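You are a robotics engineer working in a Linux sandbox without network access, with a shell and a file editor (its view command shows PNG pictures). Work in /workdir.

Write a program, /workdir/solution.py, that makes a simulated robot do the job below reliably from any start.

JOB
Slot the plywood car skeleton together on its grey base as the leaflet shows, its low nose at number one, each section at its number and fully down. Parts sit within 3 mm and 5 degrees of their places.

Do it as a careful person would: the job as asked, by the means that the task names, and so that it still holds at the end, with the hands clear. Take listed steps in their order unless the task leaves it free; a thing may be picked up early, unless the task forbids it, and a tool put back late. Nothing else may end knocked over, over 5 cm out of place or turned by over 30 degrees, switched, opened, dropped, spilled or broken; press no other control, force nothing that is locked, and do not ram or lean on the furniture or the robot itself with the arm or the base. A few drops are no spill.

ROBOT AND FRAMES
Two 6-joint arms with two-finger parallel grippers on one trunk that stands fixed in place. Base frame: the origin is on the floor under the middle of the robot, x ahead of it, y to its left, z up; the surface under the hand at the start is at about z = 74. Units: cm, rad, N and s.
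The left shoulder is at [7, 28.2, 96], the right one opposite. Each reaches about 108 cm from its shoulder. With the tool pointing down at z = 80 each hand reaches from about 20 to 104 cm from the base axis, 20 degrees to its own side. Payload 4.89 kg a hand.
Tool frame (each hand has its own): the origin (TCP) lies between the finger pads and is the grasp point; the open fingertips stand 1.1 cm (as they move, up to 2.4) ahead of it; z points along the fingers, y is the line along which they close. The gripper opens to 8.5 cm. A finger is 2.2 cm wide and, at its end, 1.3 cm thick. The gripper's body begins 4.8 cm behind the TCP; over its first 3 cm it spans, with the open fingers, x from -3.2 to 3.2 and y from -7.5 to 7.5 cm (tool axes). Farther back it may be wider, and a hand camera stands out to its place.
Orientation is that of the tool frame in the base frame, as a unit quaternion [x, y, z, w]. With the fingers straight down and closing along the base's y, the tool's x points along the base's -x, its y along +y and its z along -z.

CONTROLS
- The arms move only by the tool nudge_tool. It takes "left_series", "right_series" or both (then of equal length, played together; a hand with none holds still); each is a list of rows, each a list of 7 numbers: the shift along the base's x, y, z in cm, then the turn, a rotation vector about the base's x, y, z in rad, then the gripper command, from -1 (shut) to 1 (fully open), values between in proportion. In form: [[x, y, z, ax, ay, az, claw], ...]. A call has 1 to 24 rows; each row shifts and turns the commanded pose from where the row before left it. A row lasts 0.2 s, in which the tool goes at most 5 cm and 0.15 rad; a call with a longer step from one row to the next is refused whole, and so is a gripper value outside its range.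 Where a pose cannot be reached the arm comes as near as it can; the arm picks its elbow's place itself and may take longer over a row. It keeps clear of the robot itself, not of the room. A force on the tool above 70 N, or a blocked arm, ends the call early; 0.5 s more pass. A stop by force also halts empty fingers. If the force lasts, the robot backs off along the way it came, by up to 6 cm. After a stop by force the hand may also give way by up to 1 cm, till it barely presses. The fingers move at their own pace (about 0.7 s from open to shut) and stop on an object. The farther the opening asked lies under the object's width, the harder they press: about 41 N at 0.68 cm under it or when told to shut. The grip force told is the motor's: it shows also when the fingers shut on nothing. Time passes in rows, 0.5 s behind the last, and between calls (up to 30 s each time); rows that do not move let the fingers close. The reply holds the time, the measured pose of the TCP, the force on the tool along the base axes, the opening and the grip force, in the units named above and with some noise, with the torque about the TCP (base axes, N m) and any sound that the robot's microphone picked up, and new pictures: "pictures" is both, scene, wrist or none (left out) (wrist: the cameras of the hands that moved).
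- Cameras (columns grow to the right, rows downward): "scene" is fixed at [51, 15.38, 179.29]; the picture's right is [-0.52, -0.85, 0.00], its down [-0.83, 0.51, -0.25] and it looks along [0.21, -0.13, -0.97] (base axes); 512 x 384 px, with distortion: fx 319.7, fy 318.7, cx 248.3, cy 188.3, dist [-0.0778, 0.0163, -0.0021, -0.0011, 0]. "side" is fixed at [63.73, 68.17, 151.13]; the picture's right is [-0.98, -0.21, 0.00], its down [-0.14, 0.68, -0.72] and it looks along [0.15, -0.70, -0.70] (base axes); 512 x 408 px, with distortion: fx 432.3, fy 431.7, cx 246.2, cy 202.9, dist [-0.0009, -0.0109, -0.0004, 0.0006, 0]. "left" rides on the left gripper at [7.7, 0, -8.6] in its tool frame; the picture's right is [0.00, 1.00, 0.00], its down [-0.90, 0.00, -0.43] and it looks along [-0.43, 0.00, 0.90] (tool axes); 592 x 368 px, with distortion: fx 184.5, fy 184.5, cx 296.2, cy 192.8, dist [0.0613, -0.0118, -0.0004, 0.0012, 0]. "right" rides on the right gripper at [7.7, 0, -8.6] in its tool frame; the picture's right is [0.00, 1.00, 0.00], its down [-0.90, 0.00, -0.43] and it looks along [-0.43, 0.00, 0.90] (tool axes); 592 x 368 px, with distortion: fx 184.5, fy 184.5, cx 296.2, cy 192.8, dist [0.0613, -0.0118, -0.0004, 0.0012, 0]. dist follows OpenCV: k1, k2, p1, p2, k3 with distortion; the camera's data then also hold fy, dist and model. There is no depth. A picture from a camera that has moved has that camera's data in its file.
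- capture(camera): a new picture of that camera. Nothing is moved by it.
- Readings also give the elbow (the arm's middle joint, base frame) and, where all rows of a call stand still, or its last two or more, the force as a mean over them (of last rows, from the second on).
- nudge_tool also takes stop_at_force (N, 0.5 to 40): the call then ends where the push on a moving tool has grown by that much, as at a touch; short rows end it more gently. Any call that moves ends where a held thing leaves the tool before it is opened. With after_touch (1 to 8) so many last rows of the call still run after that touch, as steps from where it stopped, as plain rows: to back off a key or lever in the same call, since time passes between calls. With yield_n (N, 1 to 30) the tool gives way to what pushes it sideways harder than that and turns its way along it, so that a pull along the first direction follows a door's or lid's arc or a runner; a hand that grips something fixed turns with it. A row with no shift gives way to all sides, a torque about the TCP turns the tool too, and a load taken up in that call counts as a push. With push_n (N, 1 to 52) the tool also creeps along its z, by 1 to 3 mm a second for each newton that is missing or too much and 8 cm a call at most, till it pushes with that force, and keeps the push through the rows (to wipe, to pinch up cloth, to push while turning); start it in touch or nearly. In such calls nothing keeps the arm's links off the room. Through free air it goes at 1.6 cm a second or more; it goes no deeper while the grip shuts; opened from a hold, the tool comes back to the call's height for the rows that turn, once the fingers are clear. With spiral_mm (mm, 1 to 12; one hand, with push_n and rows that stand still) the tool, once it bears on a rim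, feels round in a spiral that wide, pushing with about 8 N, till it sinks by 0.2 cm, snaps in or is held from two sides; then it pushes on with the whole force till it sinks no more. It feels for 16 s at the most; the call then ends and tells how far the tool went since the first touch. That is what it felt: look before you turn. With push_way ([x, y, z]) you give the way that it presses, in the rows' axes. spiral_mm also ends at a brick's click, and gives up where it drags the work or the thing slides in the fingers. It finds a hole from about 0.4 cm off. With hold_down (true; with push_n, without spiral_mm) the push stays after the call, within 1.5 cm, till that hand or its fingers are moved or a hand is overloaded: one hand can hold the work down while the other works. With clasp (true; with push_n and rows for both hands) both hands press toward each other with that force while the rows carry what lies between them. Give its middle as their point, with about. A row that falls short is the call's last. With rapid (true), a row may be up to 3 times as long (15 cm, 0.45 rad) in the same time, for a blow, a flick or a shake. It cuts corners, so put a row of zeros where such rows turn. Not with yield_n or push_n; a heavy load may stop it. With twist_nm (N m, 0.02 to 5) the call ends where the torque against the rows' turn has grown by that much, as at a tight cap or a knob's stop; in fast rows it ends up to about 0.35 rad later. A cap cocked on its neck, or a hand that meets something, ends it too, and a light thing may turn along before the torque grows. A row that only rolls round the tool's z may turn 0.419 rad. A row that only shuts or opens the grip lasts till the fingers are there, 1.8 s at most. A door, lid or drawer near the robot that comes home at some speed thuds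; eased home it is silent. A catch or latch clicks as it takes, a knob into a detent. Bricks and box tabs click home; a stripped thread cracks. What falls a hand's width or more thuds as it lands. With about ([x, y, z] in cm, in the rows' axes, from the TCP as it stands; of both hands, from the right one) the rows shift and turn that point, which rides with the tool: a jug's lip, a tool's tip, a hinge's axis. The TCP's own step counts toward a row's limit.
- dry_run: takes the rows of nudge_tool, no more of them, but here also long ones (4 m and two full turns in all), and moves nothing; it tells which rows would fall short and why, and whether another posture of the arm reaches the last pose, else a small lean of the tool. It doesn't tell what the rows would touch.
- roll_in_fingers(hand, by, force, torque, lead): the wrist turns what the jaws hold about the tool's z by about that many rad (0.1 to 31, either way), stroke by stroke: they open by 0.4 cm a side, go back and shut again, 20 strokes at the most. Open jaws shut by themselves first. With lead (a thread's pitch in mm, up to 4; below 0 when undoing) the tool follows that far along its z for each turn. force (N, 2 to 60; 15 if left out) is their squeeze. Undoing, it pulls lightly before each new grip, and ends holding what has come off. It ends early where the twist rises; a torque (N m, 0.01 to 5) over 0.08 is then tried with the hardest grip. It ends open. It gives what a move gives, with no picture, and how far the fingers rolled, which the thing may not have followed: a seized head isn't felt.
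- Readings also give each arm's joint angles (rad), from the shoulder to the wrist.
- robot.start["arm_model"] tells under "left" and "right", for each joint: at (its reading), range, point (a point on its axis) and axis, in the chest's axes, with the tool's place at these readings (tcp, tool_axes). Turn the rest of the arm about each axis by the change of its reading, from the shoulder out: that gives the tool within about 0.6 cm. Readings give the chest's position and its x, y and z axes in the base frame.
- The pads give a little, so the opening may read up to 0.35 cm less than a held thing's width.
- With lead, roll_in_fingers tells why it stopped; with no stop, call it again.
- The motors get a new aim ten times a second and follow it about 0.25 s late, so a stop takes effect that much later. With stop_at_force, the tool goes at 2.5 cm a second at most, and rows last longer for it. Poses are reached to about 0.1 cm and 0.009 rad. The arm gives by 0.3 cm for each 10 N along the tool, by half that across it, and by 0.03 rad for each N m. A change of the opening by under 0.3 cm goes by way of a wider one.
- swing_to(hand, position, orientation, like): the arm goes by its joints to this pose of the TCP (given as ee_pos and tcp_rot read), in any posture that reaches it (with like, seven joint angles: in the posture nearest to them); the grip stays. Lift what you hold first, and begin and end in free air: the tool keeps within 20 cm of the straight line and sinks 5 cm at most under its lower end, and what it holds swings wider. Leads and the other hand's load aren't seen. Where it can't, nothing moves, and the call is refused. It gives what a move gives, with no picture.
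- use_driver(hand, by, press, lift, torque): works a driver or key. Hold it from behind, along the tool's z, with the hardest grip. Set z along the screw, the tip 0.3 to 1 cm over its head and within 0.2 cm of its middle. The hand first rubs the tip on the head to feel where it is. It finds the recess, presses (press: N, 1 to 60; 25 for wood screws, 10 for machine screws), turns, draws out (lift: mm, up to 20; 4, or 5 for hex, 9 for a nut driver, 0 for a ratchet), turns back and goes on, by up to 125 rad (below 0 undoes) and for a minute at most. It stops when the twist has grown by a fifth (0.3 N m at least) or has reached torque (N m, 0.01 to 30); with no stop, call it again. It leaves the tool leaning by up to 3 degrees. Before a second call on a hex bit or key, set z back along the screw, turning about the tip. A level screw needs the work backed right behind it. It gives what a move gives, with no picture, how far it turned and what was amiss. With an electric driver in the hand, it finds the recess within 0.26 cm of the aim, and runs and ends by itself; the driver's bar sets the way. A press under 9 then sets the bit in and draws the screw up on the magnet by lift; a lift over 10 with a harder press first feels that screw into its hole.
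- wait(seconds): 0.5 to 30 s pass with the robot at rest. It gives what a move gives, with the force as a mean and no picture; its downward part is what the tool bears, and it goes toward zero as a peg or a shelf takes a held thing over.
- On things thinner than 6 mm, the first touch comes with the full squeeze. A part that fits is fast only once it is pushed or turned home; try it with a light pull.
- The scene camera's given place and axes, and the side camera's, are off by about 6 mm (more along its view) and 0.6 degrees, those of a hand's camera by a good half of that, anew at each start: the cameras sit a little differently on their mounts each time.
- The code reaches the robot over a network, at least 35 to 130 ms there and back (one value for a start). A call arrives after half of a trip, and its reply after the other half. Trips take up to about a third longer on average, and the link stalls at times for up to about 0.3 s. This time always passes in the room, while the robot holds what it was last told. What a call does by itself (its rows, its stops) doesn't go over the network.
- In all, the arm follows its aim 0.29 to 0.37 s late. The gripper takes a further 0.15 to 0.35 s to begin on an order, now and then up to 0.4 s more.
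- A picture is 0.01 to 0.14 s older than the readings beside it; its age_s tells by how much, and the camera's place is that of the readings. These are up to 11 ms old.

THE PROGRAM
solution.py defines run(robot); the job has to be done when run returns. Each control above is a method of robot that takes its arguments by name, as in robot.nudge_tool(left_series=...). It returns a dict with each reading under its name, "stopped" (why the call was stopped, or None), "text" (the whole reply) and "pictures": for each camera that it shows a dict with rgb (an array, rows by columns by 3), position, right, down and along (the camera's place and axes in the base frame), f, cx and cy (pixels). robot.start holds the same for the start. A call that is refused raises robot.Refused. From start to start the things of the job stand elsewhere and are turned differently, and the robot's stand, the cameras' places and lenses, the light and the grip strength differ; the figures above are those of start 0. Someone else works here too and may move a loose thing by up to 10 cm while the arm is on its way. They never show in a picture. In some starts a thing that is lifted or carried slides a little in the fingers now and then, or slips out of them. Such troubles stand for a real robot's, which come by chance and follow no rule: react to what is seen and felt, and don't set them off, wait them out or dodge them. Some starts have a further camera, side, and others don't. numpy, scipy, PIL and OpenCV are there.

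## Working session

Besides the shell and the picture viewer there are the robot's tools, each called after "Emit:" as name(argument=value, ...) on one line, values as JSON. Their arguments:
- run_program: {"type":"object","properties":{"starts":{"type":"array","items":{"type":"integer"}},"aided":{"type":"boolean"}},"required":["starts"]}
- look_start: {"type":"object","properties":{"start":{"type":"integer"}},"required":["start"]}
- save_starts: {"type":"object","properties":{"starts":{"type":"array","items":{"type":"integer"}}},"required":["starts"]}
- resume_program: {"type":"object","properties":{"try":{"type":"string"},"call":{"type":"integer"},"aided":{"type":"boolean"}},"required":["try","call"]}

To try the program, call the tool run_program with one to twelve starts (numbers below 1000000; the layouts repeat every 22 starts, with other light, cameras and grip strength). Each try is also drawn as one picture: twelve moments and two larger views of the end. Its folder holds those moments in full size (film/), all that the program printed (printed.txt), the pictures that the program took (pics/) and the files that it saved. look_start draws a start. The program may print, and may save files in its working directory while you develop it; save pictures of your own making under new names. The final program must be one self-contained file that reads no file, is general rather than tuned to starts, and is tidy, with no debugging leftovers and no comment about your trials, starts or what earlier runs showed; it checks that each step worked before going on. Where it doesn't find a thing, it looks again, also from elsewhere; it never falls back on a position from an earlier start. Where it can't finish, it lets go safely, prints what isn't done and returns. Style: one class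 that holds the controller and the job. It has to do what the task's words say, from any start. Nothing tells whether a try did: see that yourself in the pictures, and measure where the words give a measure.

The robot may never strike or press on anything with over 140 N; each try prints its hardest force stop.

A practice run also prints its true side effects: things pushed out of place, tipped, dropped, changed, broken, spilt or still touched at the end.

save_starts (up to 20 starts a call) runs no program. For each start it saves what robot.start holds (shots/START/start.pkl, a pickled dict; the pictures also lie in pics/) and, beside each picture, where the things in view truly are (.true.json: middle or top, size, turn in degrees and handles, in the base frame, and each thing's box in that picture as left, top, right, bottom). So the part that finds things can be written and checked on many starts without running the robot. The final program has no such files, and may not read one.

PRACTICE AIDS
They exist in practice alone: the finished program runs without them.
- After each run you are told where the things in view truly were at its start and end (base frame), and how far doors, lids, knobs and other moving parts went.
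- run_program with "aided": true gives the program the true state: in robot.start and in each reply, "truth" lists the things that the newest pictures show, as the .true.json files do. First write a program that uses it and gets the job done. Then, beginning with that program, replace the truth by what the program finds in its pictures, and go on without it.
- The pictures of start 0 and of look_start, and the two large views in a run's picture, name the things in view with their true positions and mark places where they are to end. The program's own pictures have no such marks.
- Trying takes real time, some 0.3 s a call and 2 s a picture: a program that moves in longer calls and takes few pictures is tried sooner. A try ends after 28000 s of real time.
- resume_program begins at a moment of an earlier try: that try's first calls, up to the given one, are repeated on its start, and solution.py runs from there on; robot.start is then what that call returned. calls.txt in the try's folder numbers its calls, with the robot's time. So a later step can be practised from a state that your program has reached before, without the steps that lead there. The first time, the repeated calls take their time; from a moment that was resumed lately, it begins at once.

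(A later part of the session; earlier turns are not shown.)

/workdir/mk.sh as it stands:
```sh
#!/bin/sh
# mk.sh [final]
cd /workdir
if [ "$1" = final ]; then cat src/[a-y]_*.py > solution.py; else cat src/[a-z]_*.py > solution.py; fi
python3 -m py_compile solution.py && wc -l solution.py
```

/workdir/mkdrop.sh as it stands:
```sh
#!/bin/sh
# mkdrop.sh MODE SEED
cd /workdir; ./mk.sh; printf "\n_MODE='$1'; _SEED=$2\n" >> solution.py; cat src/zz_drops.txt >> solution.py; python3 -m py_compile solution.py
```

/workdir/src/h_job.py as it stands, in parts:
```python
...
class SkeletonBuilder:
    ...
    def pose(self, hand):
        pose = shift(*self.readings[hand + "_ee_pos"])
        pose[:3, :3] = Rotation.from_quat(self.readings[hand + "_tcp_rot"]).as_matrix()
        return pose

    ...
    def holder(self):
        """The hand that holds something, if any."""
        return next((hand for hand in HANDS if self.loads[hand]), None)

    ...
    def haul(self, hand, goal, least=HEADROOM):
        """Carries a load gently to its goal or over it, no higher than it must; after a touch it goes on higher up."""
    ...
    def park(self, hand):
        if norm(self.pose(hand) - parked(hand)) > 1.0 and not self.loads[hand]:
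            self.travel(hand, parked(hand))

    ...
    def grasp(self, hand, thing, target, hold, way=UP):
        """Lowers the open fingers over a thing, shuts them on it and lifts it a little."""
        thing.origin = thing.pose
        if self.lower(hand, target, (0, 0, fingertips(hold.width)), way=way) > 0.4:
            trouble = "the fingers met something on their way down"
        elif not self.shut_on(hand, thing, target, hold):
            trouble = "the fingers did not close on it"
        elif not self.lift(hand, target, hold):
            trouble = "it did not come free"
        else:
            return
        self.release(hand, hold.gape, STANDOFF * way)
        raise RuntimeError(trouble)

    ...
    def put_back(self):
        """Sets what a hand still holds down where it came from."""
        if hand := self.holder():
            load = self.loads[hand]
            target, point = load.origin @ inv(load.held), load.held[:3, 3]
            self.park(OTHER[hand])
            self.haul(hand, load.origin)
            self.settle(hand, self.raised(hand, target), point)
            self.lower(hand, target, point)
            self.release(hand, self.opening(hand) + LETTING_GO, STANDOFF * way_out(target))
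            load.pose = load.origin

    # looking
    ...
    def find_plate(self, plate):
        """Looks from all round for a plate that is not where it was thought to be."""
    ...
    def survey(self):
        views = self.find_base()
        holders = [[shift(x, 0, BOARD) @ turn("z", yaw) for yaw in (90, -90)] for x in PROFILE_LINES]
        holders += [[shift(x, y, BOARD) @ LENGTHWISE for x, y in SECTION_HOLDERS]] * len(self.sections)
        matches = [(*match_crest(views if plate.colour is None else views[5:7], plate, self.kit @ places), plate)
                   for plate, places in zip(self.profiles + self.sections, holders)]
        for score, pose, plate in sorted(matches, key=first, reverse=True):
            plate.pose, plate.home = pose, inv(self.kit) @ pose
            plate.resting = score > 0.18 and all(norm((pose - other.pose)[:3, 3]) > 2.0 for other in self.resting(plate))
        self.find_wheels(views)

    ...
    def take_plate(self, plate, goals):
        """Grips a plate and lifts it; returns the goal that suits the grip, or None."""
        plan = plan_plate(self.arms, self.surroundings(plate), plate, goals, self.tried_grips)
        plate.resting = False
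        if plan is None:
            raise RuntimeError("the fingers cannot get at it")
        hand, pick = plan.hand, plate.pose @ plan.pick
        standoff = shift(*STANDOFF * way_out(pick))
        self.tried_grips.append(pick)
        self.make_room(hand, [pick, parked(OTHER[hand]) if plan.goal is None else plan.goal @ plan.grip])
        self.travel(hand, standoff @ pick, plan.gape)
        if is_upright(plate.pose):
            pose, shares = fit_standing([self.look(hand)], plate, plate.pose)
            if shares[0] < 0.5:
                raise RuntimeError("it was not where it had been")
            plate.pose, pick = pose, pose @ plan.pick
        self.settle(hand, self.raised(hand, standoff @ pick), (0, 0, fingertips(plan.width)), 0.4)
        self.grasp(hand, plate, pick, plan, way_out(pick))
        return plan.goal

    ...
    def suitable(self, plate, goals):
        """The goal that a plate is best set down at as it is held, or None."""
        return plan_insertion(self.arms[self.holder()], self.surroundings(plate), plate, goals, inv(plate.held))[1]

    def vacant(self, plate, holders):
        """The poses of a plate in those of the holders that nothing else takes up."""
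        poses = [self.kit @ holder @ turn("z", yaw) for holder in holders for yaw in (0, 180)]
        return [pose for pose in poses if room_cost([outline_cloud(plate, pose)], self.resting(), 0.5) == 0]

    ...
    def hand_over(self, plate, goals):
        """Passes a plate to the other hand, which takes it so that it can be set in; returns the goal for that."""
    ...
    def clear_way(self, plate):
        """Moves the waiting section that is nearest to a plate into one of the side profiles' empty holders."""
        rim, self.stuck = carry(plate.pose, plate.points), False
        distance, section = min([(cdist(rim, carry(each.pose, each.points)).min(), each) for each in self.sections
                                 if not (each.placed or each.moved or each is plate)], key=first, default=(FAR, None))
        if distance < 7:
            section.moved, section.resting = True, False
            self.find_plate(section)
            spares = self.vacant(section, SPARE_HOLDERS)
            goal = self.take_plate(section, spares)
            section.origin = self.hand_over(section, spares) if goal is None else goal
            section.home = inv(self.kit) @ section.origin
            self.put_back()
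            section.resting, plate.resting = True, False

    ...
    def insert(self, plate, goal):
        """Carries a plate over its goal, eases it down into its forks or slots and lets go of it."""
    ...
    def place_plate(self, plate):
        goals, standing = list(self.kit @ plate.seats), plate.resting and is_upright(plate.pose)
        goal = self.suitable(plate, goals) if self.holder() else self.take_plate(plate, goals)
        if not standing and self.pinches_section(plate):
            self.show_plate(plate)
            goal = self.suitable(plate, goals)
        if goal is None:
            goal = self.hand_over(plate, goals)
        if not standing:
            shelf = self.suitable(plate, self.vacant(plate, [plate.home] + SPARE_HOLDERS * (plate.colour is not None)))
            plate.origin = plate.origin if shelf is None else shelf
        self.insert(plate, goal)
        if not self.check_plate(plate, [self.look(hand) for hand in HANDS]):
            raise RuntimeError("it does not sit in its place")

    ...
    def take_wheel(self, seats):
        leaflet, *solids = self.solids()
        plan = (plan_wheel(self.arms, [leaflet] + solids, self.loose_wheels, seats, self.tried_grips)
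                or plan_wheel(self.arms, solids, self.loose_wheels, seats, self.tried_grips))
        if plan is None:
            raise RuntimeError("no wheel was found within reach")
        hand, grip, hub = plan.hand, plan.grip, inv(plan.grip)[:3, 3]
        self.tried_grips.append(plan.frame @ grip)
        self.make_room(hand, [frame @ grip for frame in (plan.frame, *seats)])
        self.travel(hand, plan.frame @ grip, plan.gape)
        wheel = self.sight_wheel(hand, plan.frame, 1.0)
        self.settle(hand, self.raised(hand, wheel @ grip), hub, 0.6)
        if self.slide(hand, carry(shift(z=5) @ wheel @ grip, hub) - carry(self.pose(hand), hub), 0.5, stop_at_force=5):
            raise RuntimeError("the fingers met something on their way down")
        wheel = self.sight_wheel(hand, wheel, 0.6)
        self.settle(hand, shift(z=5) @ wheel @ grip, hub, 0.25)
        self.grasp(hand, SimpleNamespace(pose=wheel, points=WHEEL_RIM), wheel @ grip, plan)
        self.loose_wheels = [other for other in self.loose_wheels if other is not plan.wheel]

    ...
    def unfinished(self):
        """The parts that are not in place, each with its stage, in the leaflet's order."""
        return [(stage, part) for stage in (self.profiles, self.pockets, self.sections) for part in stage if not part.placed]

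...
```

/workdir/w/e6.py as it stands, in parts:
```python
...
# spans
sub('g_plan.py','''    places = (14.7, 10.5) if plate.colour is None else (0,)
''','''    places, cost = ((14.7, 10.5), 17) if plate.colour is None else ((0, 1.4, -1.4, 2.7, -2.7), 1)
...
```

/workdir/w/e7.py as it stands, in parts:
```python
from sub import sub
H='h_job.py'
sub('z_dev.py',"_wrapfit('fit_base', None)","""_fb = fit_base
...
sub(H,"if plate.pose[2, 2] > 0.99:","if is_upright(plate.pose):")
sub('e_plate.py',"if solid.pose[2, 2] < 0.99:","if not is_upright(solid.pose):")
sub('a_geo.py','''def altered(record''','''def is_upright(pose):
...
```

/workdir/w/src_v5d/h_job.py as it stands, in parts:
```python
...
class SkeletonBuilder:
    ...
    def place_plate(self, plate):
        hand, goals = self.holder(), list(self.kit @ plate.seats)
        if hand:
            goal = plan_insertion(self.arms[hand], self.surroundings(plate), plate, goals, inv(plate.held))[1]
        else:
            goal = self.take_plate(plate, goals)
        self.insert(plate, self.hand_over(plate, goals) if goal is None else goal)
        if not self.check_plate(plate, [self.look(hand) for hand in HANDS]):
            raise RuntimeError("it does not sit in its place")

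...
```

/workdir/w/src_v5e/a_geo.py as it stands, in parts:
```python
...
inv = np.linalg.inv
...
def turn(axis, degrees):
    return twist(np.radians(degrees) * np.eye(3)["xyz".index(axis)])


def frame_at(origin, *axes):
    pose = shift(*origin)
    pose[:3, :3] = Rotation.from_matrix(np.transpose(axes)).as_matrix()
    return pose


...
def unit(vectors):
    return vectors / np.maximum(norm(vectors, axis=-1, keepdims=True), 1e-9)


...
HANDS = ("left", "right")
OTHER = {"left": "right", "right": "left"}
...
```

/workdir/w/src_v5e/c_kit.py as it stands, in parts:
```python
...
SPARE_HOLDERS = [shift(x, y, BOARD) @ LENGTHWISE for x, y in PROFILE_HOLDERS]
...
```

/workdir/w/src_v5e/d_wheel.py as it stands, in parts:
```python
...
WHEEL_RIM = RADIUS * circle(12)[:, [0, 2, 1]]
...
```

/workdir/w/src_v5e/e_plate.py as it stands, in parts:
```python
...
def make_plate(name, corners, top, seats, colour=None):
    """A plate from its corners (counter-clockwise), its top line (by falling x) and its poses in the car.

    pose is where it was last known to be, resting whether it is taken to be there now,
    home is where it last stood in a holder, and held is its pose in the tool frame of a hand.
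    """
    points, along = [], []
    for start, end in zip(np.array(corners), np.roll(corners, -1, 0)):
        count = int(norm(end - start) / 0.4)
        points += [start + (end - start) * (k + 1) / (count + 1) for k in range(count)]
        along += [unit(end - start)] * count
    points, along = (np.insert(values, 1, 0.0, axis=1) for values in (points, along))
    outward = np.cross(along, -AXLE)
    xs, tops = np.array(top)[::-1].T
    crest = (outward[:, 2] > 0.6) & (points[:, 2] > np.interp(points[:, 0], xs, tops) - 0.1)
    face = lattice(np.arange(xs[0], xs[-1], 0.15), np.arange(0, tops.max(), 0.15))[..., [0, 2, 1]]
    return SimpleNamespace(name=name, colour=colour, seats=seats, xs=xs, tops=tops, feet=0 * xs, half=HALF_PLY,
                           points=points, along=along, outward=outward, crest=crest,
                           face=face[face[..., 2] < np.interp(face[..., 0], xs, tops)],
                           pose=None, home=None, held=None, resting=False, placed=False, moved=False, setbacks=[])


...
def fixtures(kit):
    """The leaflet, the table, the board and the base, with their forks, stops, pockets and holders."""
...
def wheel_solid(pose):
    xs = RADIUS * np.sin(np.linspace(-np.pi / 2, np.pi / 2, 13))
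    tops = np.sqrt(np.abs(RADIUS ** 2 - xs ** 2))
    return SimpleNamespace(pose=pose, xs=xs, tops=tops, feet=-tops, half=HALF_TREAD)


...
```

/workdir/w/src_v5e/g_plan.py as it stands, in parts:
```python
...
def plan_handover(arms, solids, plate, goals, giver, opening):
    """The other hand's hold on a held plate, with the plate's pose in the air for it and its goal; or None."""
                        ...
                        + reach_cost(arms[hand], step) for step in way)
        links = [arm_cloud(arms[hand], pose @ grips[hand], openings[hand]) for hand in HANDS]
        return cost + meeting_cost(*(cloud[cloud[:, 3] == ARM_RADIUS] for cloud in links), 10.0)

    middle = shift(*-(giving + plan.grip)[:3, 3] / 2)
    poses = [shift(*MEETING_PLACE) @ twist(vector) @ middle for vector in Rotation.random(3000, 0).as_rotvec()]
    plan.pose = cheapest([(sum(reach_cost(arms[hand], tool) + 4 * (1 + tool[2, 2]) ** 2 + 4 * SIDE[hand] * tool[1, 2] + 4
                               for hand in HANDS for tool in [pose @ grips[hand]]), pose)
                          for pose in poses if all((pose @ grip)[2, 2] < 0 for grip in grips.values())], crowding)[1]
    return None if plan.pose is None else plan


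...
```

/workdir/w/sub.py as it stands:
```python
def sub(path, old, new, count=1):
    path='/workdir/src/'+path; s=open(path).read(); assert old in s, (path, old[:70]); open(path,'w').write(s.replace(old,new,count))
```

```bash
cd /workdir; for s in 5 8 11 1; do echo "-- $s"; grep -n -m1 -B14 "!! place_wheel" runs/032_start$s/log.txt | cut -c1-200; done
```

```text
-- 5
273-#140 t332 R n1 d[0. 0. 0.] r0.000 g4.6  -> [ 15.79 -29.19   2.63] F[0.14, 0.0, 0.06] T[0.03, 0.0, -0.01] o5.35 36.1N
274-#141 t334 R n6 d[0.  0.  2.8] r0.000 g4.6 {'stop_at_force': 15} -> [ 15.79 -29.18   5.42] F[0.0, -0.1, 0.5] T[0.0, -0.03, 0.04] o5.35 35.8N
275-#142 t340 R n23 d[-5.43 -0.15  0.  ] r1.678 g4.6 {'stop_at_force': 5} -> [ 10.32 -29.42   5.61] F[0.5, 0.4, 0.0] T[-0.03, -0.02, 0.03] o5.35 36.2N
276-#143 t351 R n21 d[-2.51 18.93  0.97] r0.801 g4.6 {'stop_at_force': 5} -> [  7.74 -10.45   6.49] F[0.3, -0.5, -0.8] T[-0.03, 0.02, 0.0] o5.35 35.6N
277-#144 t352 R n4 d[ 0.04 -0.05 -1.51] r0.000 g4.6 {'stop_at_force': 5} -> [  7.86 -10.61   4.93] F[-0.6, 0.6, -0.2] T[0.0, 0.01, 0.01] o5.35 35.7N
278-#145 capture right
279-   fit_wheel  share 0.73 moved [-0.04  0.01  0.25] [-1.17  0.    0.35]  at [  7.49 -10.57   4.11] x[0.01, -1.0, -0.0] y[1.0, 0.01, -0.02] z[0.02, -0.0, 1.0]
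280-#146 t353 R n2 d[-0.11  0.07 -0.2 ] r0.021 g4.6  -> [  7.71 -10.51   4.71] F[-1.0, -0.1, 0.4] T[0.01, -0.02, 0.0] o5.35 35.8N
281-#147 t355 R n3 d[ 0.   0.  -0.3] r0.000 g4.6  -> [  7.72 -10.48   4.5 ] F[0.01, -0.24, -0.01] T[-0.01, 0.02, 0.01] o5.35 35.8N
282-#148 t356 R n3 d[ 0.   0.  -0.3] r0.000 g4.6  -> [  7.7  -10.48   4.2 ] F[0.11, -0.26, -0.05] T[0.01, -0.01, 0.0] o5.35 35.6N
283-#149 t357 R n3 d[ 0.   0.  -0.3] r0.000 g4.6  -> [  7.72 -10.48   3.89] F[-0.7, 0.08, 0.02] T[0.03, 0.03, 0.01] o5.35 36.1N
284-#150 t358 R n3 d[-0.01  0.   -0.3 ] r0.000 g4.6  -> [  7.69 -10.49   3.82] F[-1.24, -0.5, 4.7] T[0.01, -0.01, 0.01] o5.35 35.7N
285-#151 t360 R n3 d[-0.03 -0.   -0.29] r0.000 g4.6  -> [  7.69 -10.48   3.8 ] F[-2.72, -0.89, 9.7] T[0.03, 0.08, 0.03] o5.35 36.2N
286-#152 t361 R n3 d[-0.09 -0.02 -0.27] r0.000 g4.6  -> [  7.68 -10.49   3.8 ] F[-1.46, 0.81, 15.44] T[0.06, 0.04, 0.01] o5.35 36.3N
287:!! place_wheel RuntimeError('it did not go down')
-- 8
325-#180 t460 R n5 d[ 0.04 -0.11 -2.25] r0.000 g7.2 {'stop_at_force': 5} -> [ 29.54 -20.78   3.1 ] F[-0.6, -0.1, 0.0] T[0.02, 0.01, -0.01] o7.29 0.1N
326-#181 t462 R n6 d[ 0.    0.02 -2.77] r0.000 g7.2 {'stop_at_force': 5} -> [ 29.59 -20.7    0.41] F[0.1, 0.0, 0.0] T[0.0, -0.01, 0.01] o7.29 0.1N
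327-#182 t464 R n1 d[0. 0. 0.] r0.000 g4.6  -> [ 29.58 -20.7    0.41] F[-0.08, 0.03, 0.02] T[0.01, 0.01, -0.03] o5.42 24.0N
328-#183 t466 R n6 d[0.  0.  2.8] r0.000 g4.6 {'stop_at_force': 15} -> [ 29.56 -20.77   3.13] F[0.0, 0.5, 0.4] T[0.02, -0.03, -0.01] o5.42 23.8N
329-#184 t468 R n5 d[-0.   -2.62  0.  ] r0.000 g4.6 {'stop_at_force': 5} -> [ 29.49 -23.27   3.17] F[-0.7, 0.1, -0.3] T[0.0, 0.0, 0.02] o5.42 23.9N
330-#185 t481 R n23 d[-24.79   0.83   5.16] r1.892 g4.6 {'stop_at_force': 5} -> [  4.73 -22.58   8.42] F[0.0, 0.2, -0.6] T[-0.02, 0.02, 0.01] o5.42 23.6N
331-#186 t492 R n18 d[-11.83  12.09  -2.16] r0.899 g4.6 {'stop_at_force': 5} -> [ -7.19 -10.35   6.13] F[0.0, 0.6, 0.8] T[-0.01, -0.01, -0.03] o5.42 23.2N
332-#187 t493 R n3 d[ 0.08 -0.15 -1.47] r0.000 g4.6 {'stop_at_force': 5} -> [ -7.04 -10.51   4.67] F[-0.1, 0.1, 0.1] T[-0.01, 0.0, -0.02] o5.42 23.6N
333-#188 capture right
334-   fit_wheel  share 0.94 moved [ 0.05 -0.01  0.03] [0.11 0.   0.09]  at [ -5.32 -10.46   3.95] x[-0.0, 1.0, -0.0] y[-1.0, -0.0, -0.0] z[-0.0, 0.0, 1.0]
335-#189 t494 R n3 d[ 0.   0.  -0.3] r0.000 g4.6  -> [ -6.96 -10.57   4.39] F[-0.1, -0.17, -0.12] T[0.0, -0.01, 0.03] o5.42 22.8N
336-#190 t496 R n3 d[ 0.   0.  -0.3] r0.000 g4.6  -> [ -6.98 -10.59   4.36] F[0.13, 0.45, 3.47] T[-0.02, -0.11, -0.02] o5.42 23.7N
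337-#191 t497 R n3 d[ 0.   0.  -0.3] r0.000 g4.6  -> [ -7.   -10.62   4.3 ] F[-0.82, 0.69, 9.37] T[0.09, -0.22, 0.01] o5.42 23.6N
338-#192 t498 R n3 d[-0.02  0.01 -0.3 ] r0.000 g4.6  -> [ -7.01 -10.61   4.14] F[-1.8, -0.9, 12.83] T[-0.03, -0.26, -0.01] o5.42 23.0N
339:!! place_wheel RuntimeError('it did not go down')
-- 11
233-#111 t270 R n5 d[ 0.19  0.11 -2.26] r0.000 g7.2 {'stop_at_force': 5} -> [ -5.39 -21.5    4.67] F[1.0, -0.6, 0.0] T[-0.01, 0.0, -0.01] o7.17 0.0N
234-#112 t272 R n6 d[ 0.02 -0.02 -2.75] r0.000 g7.2 {'stop_at_force': 5} -> [ -5.43 -21.61   1.94] F[0.1, 0.1, 0.1] T[-0.02, 0.01, 0.0] o7.17 0.0N
235-#113 t275 R n1 d[0. 0. 0.] r0.000 g4.6  -> [ -5.34 -21.59   1.96] F[-0.06, -0.11, 0.17] T[-0.01, 0.04, 0.01] o5.32 36.5N
236-#114 t277 R n6 d[0.  0.  2.8] r0.000 g4.6 {'stop_at_force': 15} -> [ -5.44 -21.64   4.7 ] F[-0.1, -0.2, 0.1] T[-0.02, -0.02, 0.01] o5.32 36.5N
237-#115 t279 R n4 d[-0.   -1.43  0.  ] r0.000 g4.6 {'stop_at_force': 5} -> [ -5.48 -23.09   4.69] F[0.6, -0.1, 0.6] T[-0.03, 0.01, 0.01] o5.32 36.0N
238-#116 t288 R n23 d[12.96  5.01  3.82] r1.099 g4.6 {'stop_at_force': 5} -> [  7.47 -17.95   8.43] F[-0.2, 0.0, 0.1] T[-0.04, 0.01, 0.01] o5.32 36.0N
239-#117 t301 R n16 d[ 0.01 28.45 -2.49] r0.269 g4.6 {'stop_at_force': 5} -> [ 7.61 10.41  5.93] F[-0.3, 0.8, -1.1] T[-0.01, 0.0, 0.0] o5.32 36.6N
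240-#118 t303 R n4 d[-0.13  0.09 -1.59] r0.000 g4.6 {'stop_at_force': 5} -> [ 7.37 10.44  4.39] F[-0.9, 0.8, -0.4] T[-0.01, 0.02, 0.01] o5.32 35.6N
241-#119 capture right
242-   fit_wheel  share 0.85 moved [-0.   -0.14  0.03] [ 0.1  -0.    0.36]  at [ 7.43 10.43  3.99] x[-0.0, 1.0, 0.0] y[-1.0, -0.0, 0.0] z[0.0, -0.0, 1.0]
243-#120 t304 R n3 d[ 0.   0.  -0.3] r0.000 g4.6  -> [ 7.49 10.44  4.1 ] F[0.24, 0.0, -0.55] T[-0.06, -0.02, 0.01] o5.32 36.0N
244-#121 t306 R n3 d[ 0.   0.  -0.3] r0.000 g4.6  -> [ 7.5  10.44  4.05] F[-1.03, -0.5, 3.16] T[-0.03, 0.03, -0.02] o5.32 35.6N
245-#122 t307 R n3 d[-0.03 -0.   -0.3 ] r0.000 g4.6  -> [ 7.48 10.47  4.01] F[-0.11, -0.9, 7.91] T[-0.06, -0.01, -0.01] o5.32 35.7N
246-#123 t309 R n3 d[ 0.   -0.02 -0.3 ] r0.000 g4.6  -> [ 7.48 10.49  4.01] F[-1.38, -1.29, 12.82] T[-0.02, -0.04, -0.01] o5.32 36.6N
247:!! place_wheel RuntimeError('it did not go down')
-- 1
256-#118 t270 R n3 d[ 0.   -0.51  0.  ] r0.000 g4.6 {'stop_at_force': 5} -> [  3.24 -22.98   4.82] F[-0.6, -0.3, 0.1] T[0.01, 0.0, 0.0] o5.36 33.2N
257-#119 t280 R n23 d[-10.79  12.43   0.02] r1.230 g4.6 {'stop_at_force': 5} -> [ -7.65 -10.48   4.79] F[0.2, -0.6, 0.1] T[-0.01, -0.01, -0.01] o5.36 33.3N
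258-#120 t286 R n7 d[ 0.1  10.48  0.05] r0.009 g4.6 {'stop_at_force': 5} -> [-7.43 -0.09  4.79] F[-0.2, 0.4, -0.1] T[-0.01, -0.02, -0.03] o5.36 33.2N
259-#121 t286 R n1 d[-0.13  0.1  -0.45] r0.000 g4.6 {'stop_at_force': 5} -> [-7.64 -0.    4.36] F[-0.1, -0.1, 0.8] T[0.03, 0.02, 0.0] o5.36 33.1N
260-#122 capture right
261-   fit_wheel  share 1.0 moved [-0.05  0.02 -0.  ] [ 0.18 -0.    0.13]  at [-7.66  0.04  3.92] x[-0.0, -1.0, 0.0] y[1.0, -0.0, 0.01] z[-0.01, 0.0, 1.0]
262-#123 t288 R n3 d[ 0.   0.  -0.3] r0.000 g4.6  -> [-7.65 -0.01  4.07] F[0.09, 0.15, -0.12] T[0.0, -0.01, -0.02] o5.36 32.9N
263-#124 t289 R n3 d[ 0.   0.  -0.3] r0.000 g4.6  -> [-7.62 -0.    3.76] F[0.09, -0.13, -0.12] T[0.02, -0.02, 0.0] o5.36 33.3N
264-#125 t290 R n3 d[ 0.   0.  -0.3] r0.000 g4.6  -> [-7.64  0.1   3.53] F[-0.11, 0.48, -0.24] T[0.05, 0.02, 0.0] o5.36 33.3N
265-#126 t292 R n3 d[ 0.   0.  -0.3] r0.000 g4.6  -> [-7.66  0.1   3.15] F[0.01, 0.01, 0.9] T[-0.02, 0.01, -0.01] o5.36 33.0N
266-#127 t293 R n1 d[0. 0. 0.] r0.000 g6.3  -> [-7.66  0.1   3.14] F[-0.03, 0.09, 0.36] T[0.03, -0.01, 0.0] o6.32 0.1N
267-#128 t294 R n3 d[0. 0. 4.] r0.000 g6.3  -> [-7.75  0.23  7.07] F[-0.9, -0.3, 0.9] T[-0.01, 0.03, 0.03] o6.32 0.1N
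268-#129 capture right
269-   fit_wheel  share 0.97 moved [-0.66 -0.04  0.  ] [-0.2  -0.    0.35]  at [-7.64  0.66  2.7 ] x[0.01, -1.0, -0.0] y[1.0, 0.01, -0.0] z[0.0, 0.0, 1.0]
270:!! place_wheel RuntimeError('it does not sit in its pocket')
```

```bash
cd /workdir/w; cat > e8.py <<'E'
from sub import sub
H='h_job.py'
sub('g_plan.py','all((pose @ grip)[2, 2] < 0 for grip','all((pose @ grip)[2, 2] < 0.15 for grip')
sub(H,'''        thing.origin = thing.pose
''','')
sub(H,'''        """Sets what a hand still holds down where it came from."""
        if hand := self.holder():
            load = self.loads[hand]
            target, point = load.origin @ inv(load.held), load.held[:3, 3]
            self.park(OTHER[hand])
            self.haul(hand, load.origin)
''','''        """Sets down what a hand still holds: in a vacant holder of its own if the grip allows, else where it came from."""
        if hand := self.holder():
            load = self.loads[hand]
            if (stand := self.suitable(load, self.vacant(load))) is not None:
                load.pose, load.home = stand, inv(self.kit) @ stand
            target, point = load.pose @ inv(load.held), load.held[:3, 3]
            self.park(OTHER[hand])
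            self.haul(hand, load.pose)
''')
sub(H,'''            load.pose = load.origin
''','')
sub(H,'''    def vacant(self, plate, holders):
        """The poses of a plate in those of the holders that nothing else takes up."""
        poses = [self.kit @ holder @ turn("z", yaw) for holder in holders for yaw in (0, 180)]''','''    def vacant(self, plate):
        """The poses of a plate in those of its holders that nothing else takes up."""
        poses = [self.kit @ holder @ turn("z", yaw) for holder in plate.holders for yaw in (0, 180)]''')
sub(H,'''        if plan is None:
            raise RuntimeError("it cannot be set in as it is held")
        self.park(taker)''','''        if plan is None:
            self.put_back()
            raise RuntimeError("it cannot be set in as it is held")
        self.park(taker)''')
sub(H,'''        if not standing:
            shelf = self.suitable(plate, self.vacant(plate, [plate.home] + SPARE_HOLDERS * (plate.colour is not None)))
            plate.origin = plate.origin if shelf is None else shelf
''','')
sub(H,'''        if goal is None:
            goal = self.hand_over(plate, goals)
        self.insert(plate, goal)
''','''        self.insert(plate, self.hand_over(plate, goals) if goal is None else goal)
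''')
sub(H,'''if not (each.placed or each.moved or each is plate)]''','''if not (each.placed or each is plate or each.holders is SPARE_HOLDERS)]''')
sub(H,'''            section.moved, section.resting = True, False
            self.find_plate(section)
            spares = self.vacant(section, SPARE_HOLDERS)
            goal = self.take_plate(section, spares)
            section.origin = self.hand_over(section, spares) if goal is None else goal
            section.home = inv(self.kit) @ section.origin
            self.put_back()
''','''            section.holders, section.resting = SPARE_HOLDERS, False
            self.find_plate(section)
            spares = self.vacant(section)
            if self.take_plate(section, spares) is None:
                self.hand_over(section, spares)
            self.put_back()
''')
sub(H,'''            plate.pose, plate.home = pose, inv(self.kit) @ pose
''','''            plate.pose, plate.home = pose, inv(self.kit) @ pose
            plate.holders = [plate.home] + SPARE_HOLDERS * (plate.colour is not None)
''')
sub(H,'SimpleNamespace(pose=wheel, points=WHEEL_RIM)','SimpleNamespace(pose=wheel, points=WHEEL_RIM, holders=[])')
sub('e_plate.py','pose=None, home=None, held=None, resting=False, placed=False, moved=False, setbacks=[])','pose=None, home=None, holders=[], held=None, resting=False, placed=False, setbacks=[])')
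sub('e_plate.py','''    home is where it last stood in a holder, and held is its pose in the tool frame of a hand.''','''    home is where it last stood in a holder, holders are where it may be stood (both in the
    kit frame), and held is its pose in the tool frame of a hand.''')
E
python3 e8.py; grep -n "origin\b" ../src/h_job.py
cat > t_ho2.py <<'E'
from env import *
import pickle
def grip(p,z):
    z=unit(np.array(z,float)); y=np.array([0,1.,0]); return frame_at(p,np.cross(y,z),y,z)
for r,i,g in (('5',2,grip((0,0,-.21),(0,0,1))),('7',2,grip((3.68,0,6.66),(.34,0,-.94))),('15',2,grip((4.5,0,-1.41),(0,0,1))),('3',3,grip((0,0,-.64),(0,0,1))),('16',2,grip((-4.5,0,-1.41),(0,0,1))),('16',2,grip((7,0,4),(-1,0,0))),('16',2,grip((0,0,-.2),(0.5,0,.86)))):
    st=pickle.load(open(f'/workdir/runs/032_start{r}/state.pkl','rb')); kit=st['kit']; pl=st['plates']; plate=pl[i]
    for j,p in enumerate(pl): p.pose=kit@(p.seats[0] if j<i else p.home)
    sol=fixtures(kit)+[p for p in pl if p is not plate]+[wheel_solid(kit@p.seat) for p in st['pockets']]
    for giver in HANDS:
      for flip in (0,180):
        plate.held=inv(g@turn('z',flip)); t=time.time()
        p=plan_handover(st['arms'],sol,plate,list(kit@plate.seats),giver,0.4)
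        print(r,giver,flip,None if p is None else (p.grip[:3,3].round(1),p.grip[:3,2].round(2),(p.pose@p.grip)[:3,2].round(2),(p.pose@inv(plate.held))[:3,2].round(2)),round(time.time()-t),flush=True)
E
python3 t_ho2.py
```

```text
5 left 0 (array([-0. ,  0. ,  6.4]), array([ 0.,  0., -1.]), array([ 0.46,  0.88, -0.09]), array([-0.46, -0.88,  0.09])) 9
5 left 180 (array([-0. ,  0. ,  6.4]), array([ 0.,  0., -1.]), array([ 0.46,  0.88, -0.09]), array([-0.46, -0.88,  0.09])) 8
5 right 0 (array([-0. ,  0. ,  6.4]), array([ 0.,  0., -1.]), array([ 0.47, -0.87, -0.11]), array([-0.47,  0.87,  0.11])) 7
5 right 180 (array([-0. ,  0. ,  6.4]), array([ 0.,  0., -1.]), array([ 0.47, -0.87, -0.11]), array([-0.47,  0.87,  0.11])) 7
7 left 0 None 10
7 left 180 None 10
7 right 0 None 10
7 right 180 None 10
15 left 0 (array([-0. ,  0. ,  5.8]), array([ 0.,  0., -1.]), array([ 0.48,  0.87, -0.1 ]), array([-0.48, -0.87,  0.1 ])) 5
15 left 180 (array([-0. ,  0. ,  5.8]), array([ 0.,  0., -1.]), array([ 0.48,  0.87, -0.1 ]), array([-0.48, -0.87,  0.1 ])) 5
15 right 0 (array([-0. ,  0. ,  5.8]), array([ 0.,  0., -1.]), array([ 0.47, -0.87, -0.11]), array([-0.47,  0.87,  0.11])) 6
15 right 180 (array([-0. ,  0. ,  5.8]), array([ 0.,  0., -1.]), array([-0.47, -0.88,  0.09]), array([ 0.47,  0.88, -0.09])) 5
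3 left 0 (array([-0. ,  0. ,  6.8]), array([ 0.,  0., -1.]), array([ 0.5 ,  0.87, -0.02]), array([-0.5 , -0.87,  0.02])) 5
3 left 180 (array([-0. ,  0. ,  6.8]), array([ 0.,  0., -1.]), array([ 0.5 ,  0.87, -0.02]), array([-0.5 , -0.87,  0.02])) 5
3 right 0 (array([-0. ,  0. ,  6.8]), array([ 0.,  0., -1.]), array([ 0.47, -0.87, -0.11]), array([-0.47,  0.87,  0.11])) 4
3 right 180 (array([-0. ,  0. ,  6.8]), array([ 0.,  0., -1.]), array([ 0.47, -0.87, -0.11]), array([-0.47,  0.87,  0.11])) 4
16 left 0 (array([-0. ,  0. ,  5.8]), array([ 0.,  0., -1.]), array([ 0.46,  0.88, -0.09]), array([-0.46, -0.88,  0.09])) 4
16 left 180 (array([-0. ,  0. ,  5.8]), array([ 0.,  0., -1.]), array([ 0.46,  0.88, -0.09]), array([-0.46, -0.88,  0.09])) 4
16 right 0 (array([-0. ,  0. ,  5.8]), array([ 0.,  0., -1.]), array([ 0.47, -0.87, -0.11]), array([-0.47,  0.87,  0.11])) 5
16 right 180 (array([-0. ,  0. ,  5.8]), array([ 0.,  0., -1.]), array([ 0.47, -0.87, -0.11]), array([-0.47,  0.87,  0.11])) 5
16 left 0 (array([-0. ,  0. ,  5.8]), array([ 0.,  0., -1.]), array([-0.23,  0.73, -0.64]), array([-0.11, -0.67, -0.73])) 0
16 left 180 (array([-0. ,  0. ,  5.8]), array([ 0.,  0., -1.]), array([-0.23,  0.73, -0.64]), array([-0.11, -0.67, -0.73])) 0
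16 right 0 (array([-0. ,  0. ,  5.8]), array([ 0.,  0., -1.]), array([ 0.03, -0.73, -0.69]), array([ 0.23,  0.67, -0.7 ])) 0
16 right 180 (array([-0. ,  0. ,  5.8]), array([ 0.,  0., -1.]), array([ 0.03, -0.73, -0.69]), array([ 0.23,  0.67, -0.7 ])) 0
16 left 0 (array([-0.8,  0. ,  6.9]), array([ 0.34,  0.  , -0.94]), array([ 0.01,  0.9 , -0.43]), array([ 0.07, -0.91, -0.41])) 4
16 left 180 (array([-0.8,  0. ,  6.9]), array([ 0.34,  0.  , -0.94]), array([ 0.01,  0.9 , -0.43]), array([ 0.07, -0.91, -0.41])) 5
16 right 0 (array([-0.8, -0. ,  6.9]), array([ 0.34,  0.  , -0.94]), array([-0.27, -0.85, -0.45]), array([ 0.24,  0.89, -0.39])) 5
16 right 180 (array([-0.8, -0. ,  6.9]), array([ 0.34,  0.  , -0.94]), array([-0.27, -0.85, -0.45]), array([ 0.24,  0.89, -0.39])) 5
```

```bash
cd /workdir; python3 - <<'E'
import sys; sys.path.insert(0,'w')
from sub import sub
sub('zz_drops.txt',"name == b.unfinished()[0][1].name else False","name == _unf(b)[0][1].name else False") if 0 else None
sub('zz_drops.txt',"and name == b.unfinished()[0][1].name","and name in [x[1].name for x in b.unfinished()[:1]]")
E
rm -rf w/src_v5e; cp -r src w/src_v5e; ./mkdrop.sh A 5
```

```text
1957 solution.py
```

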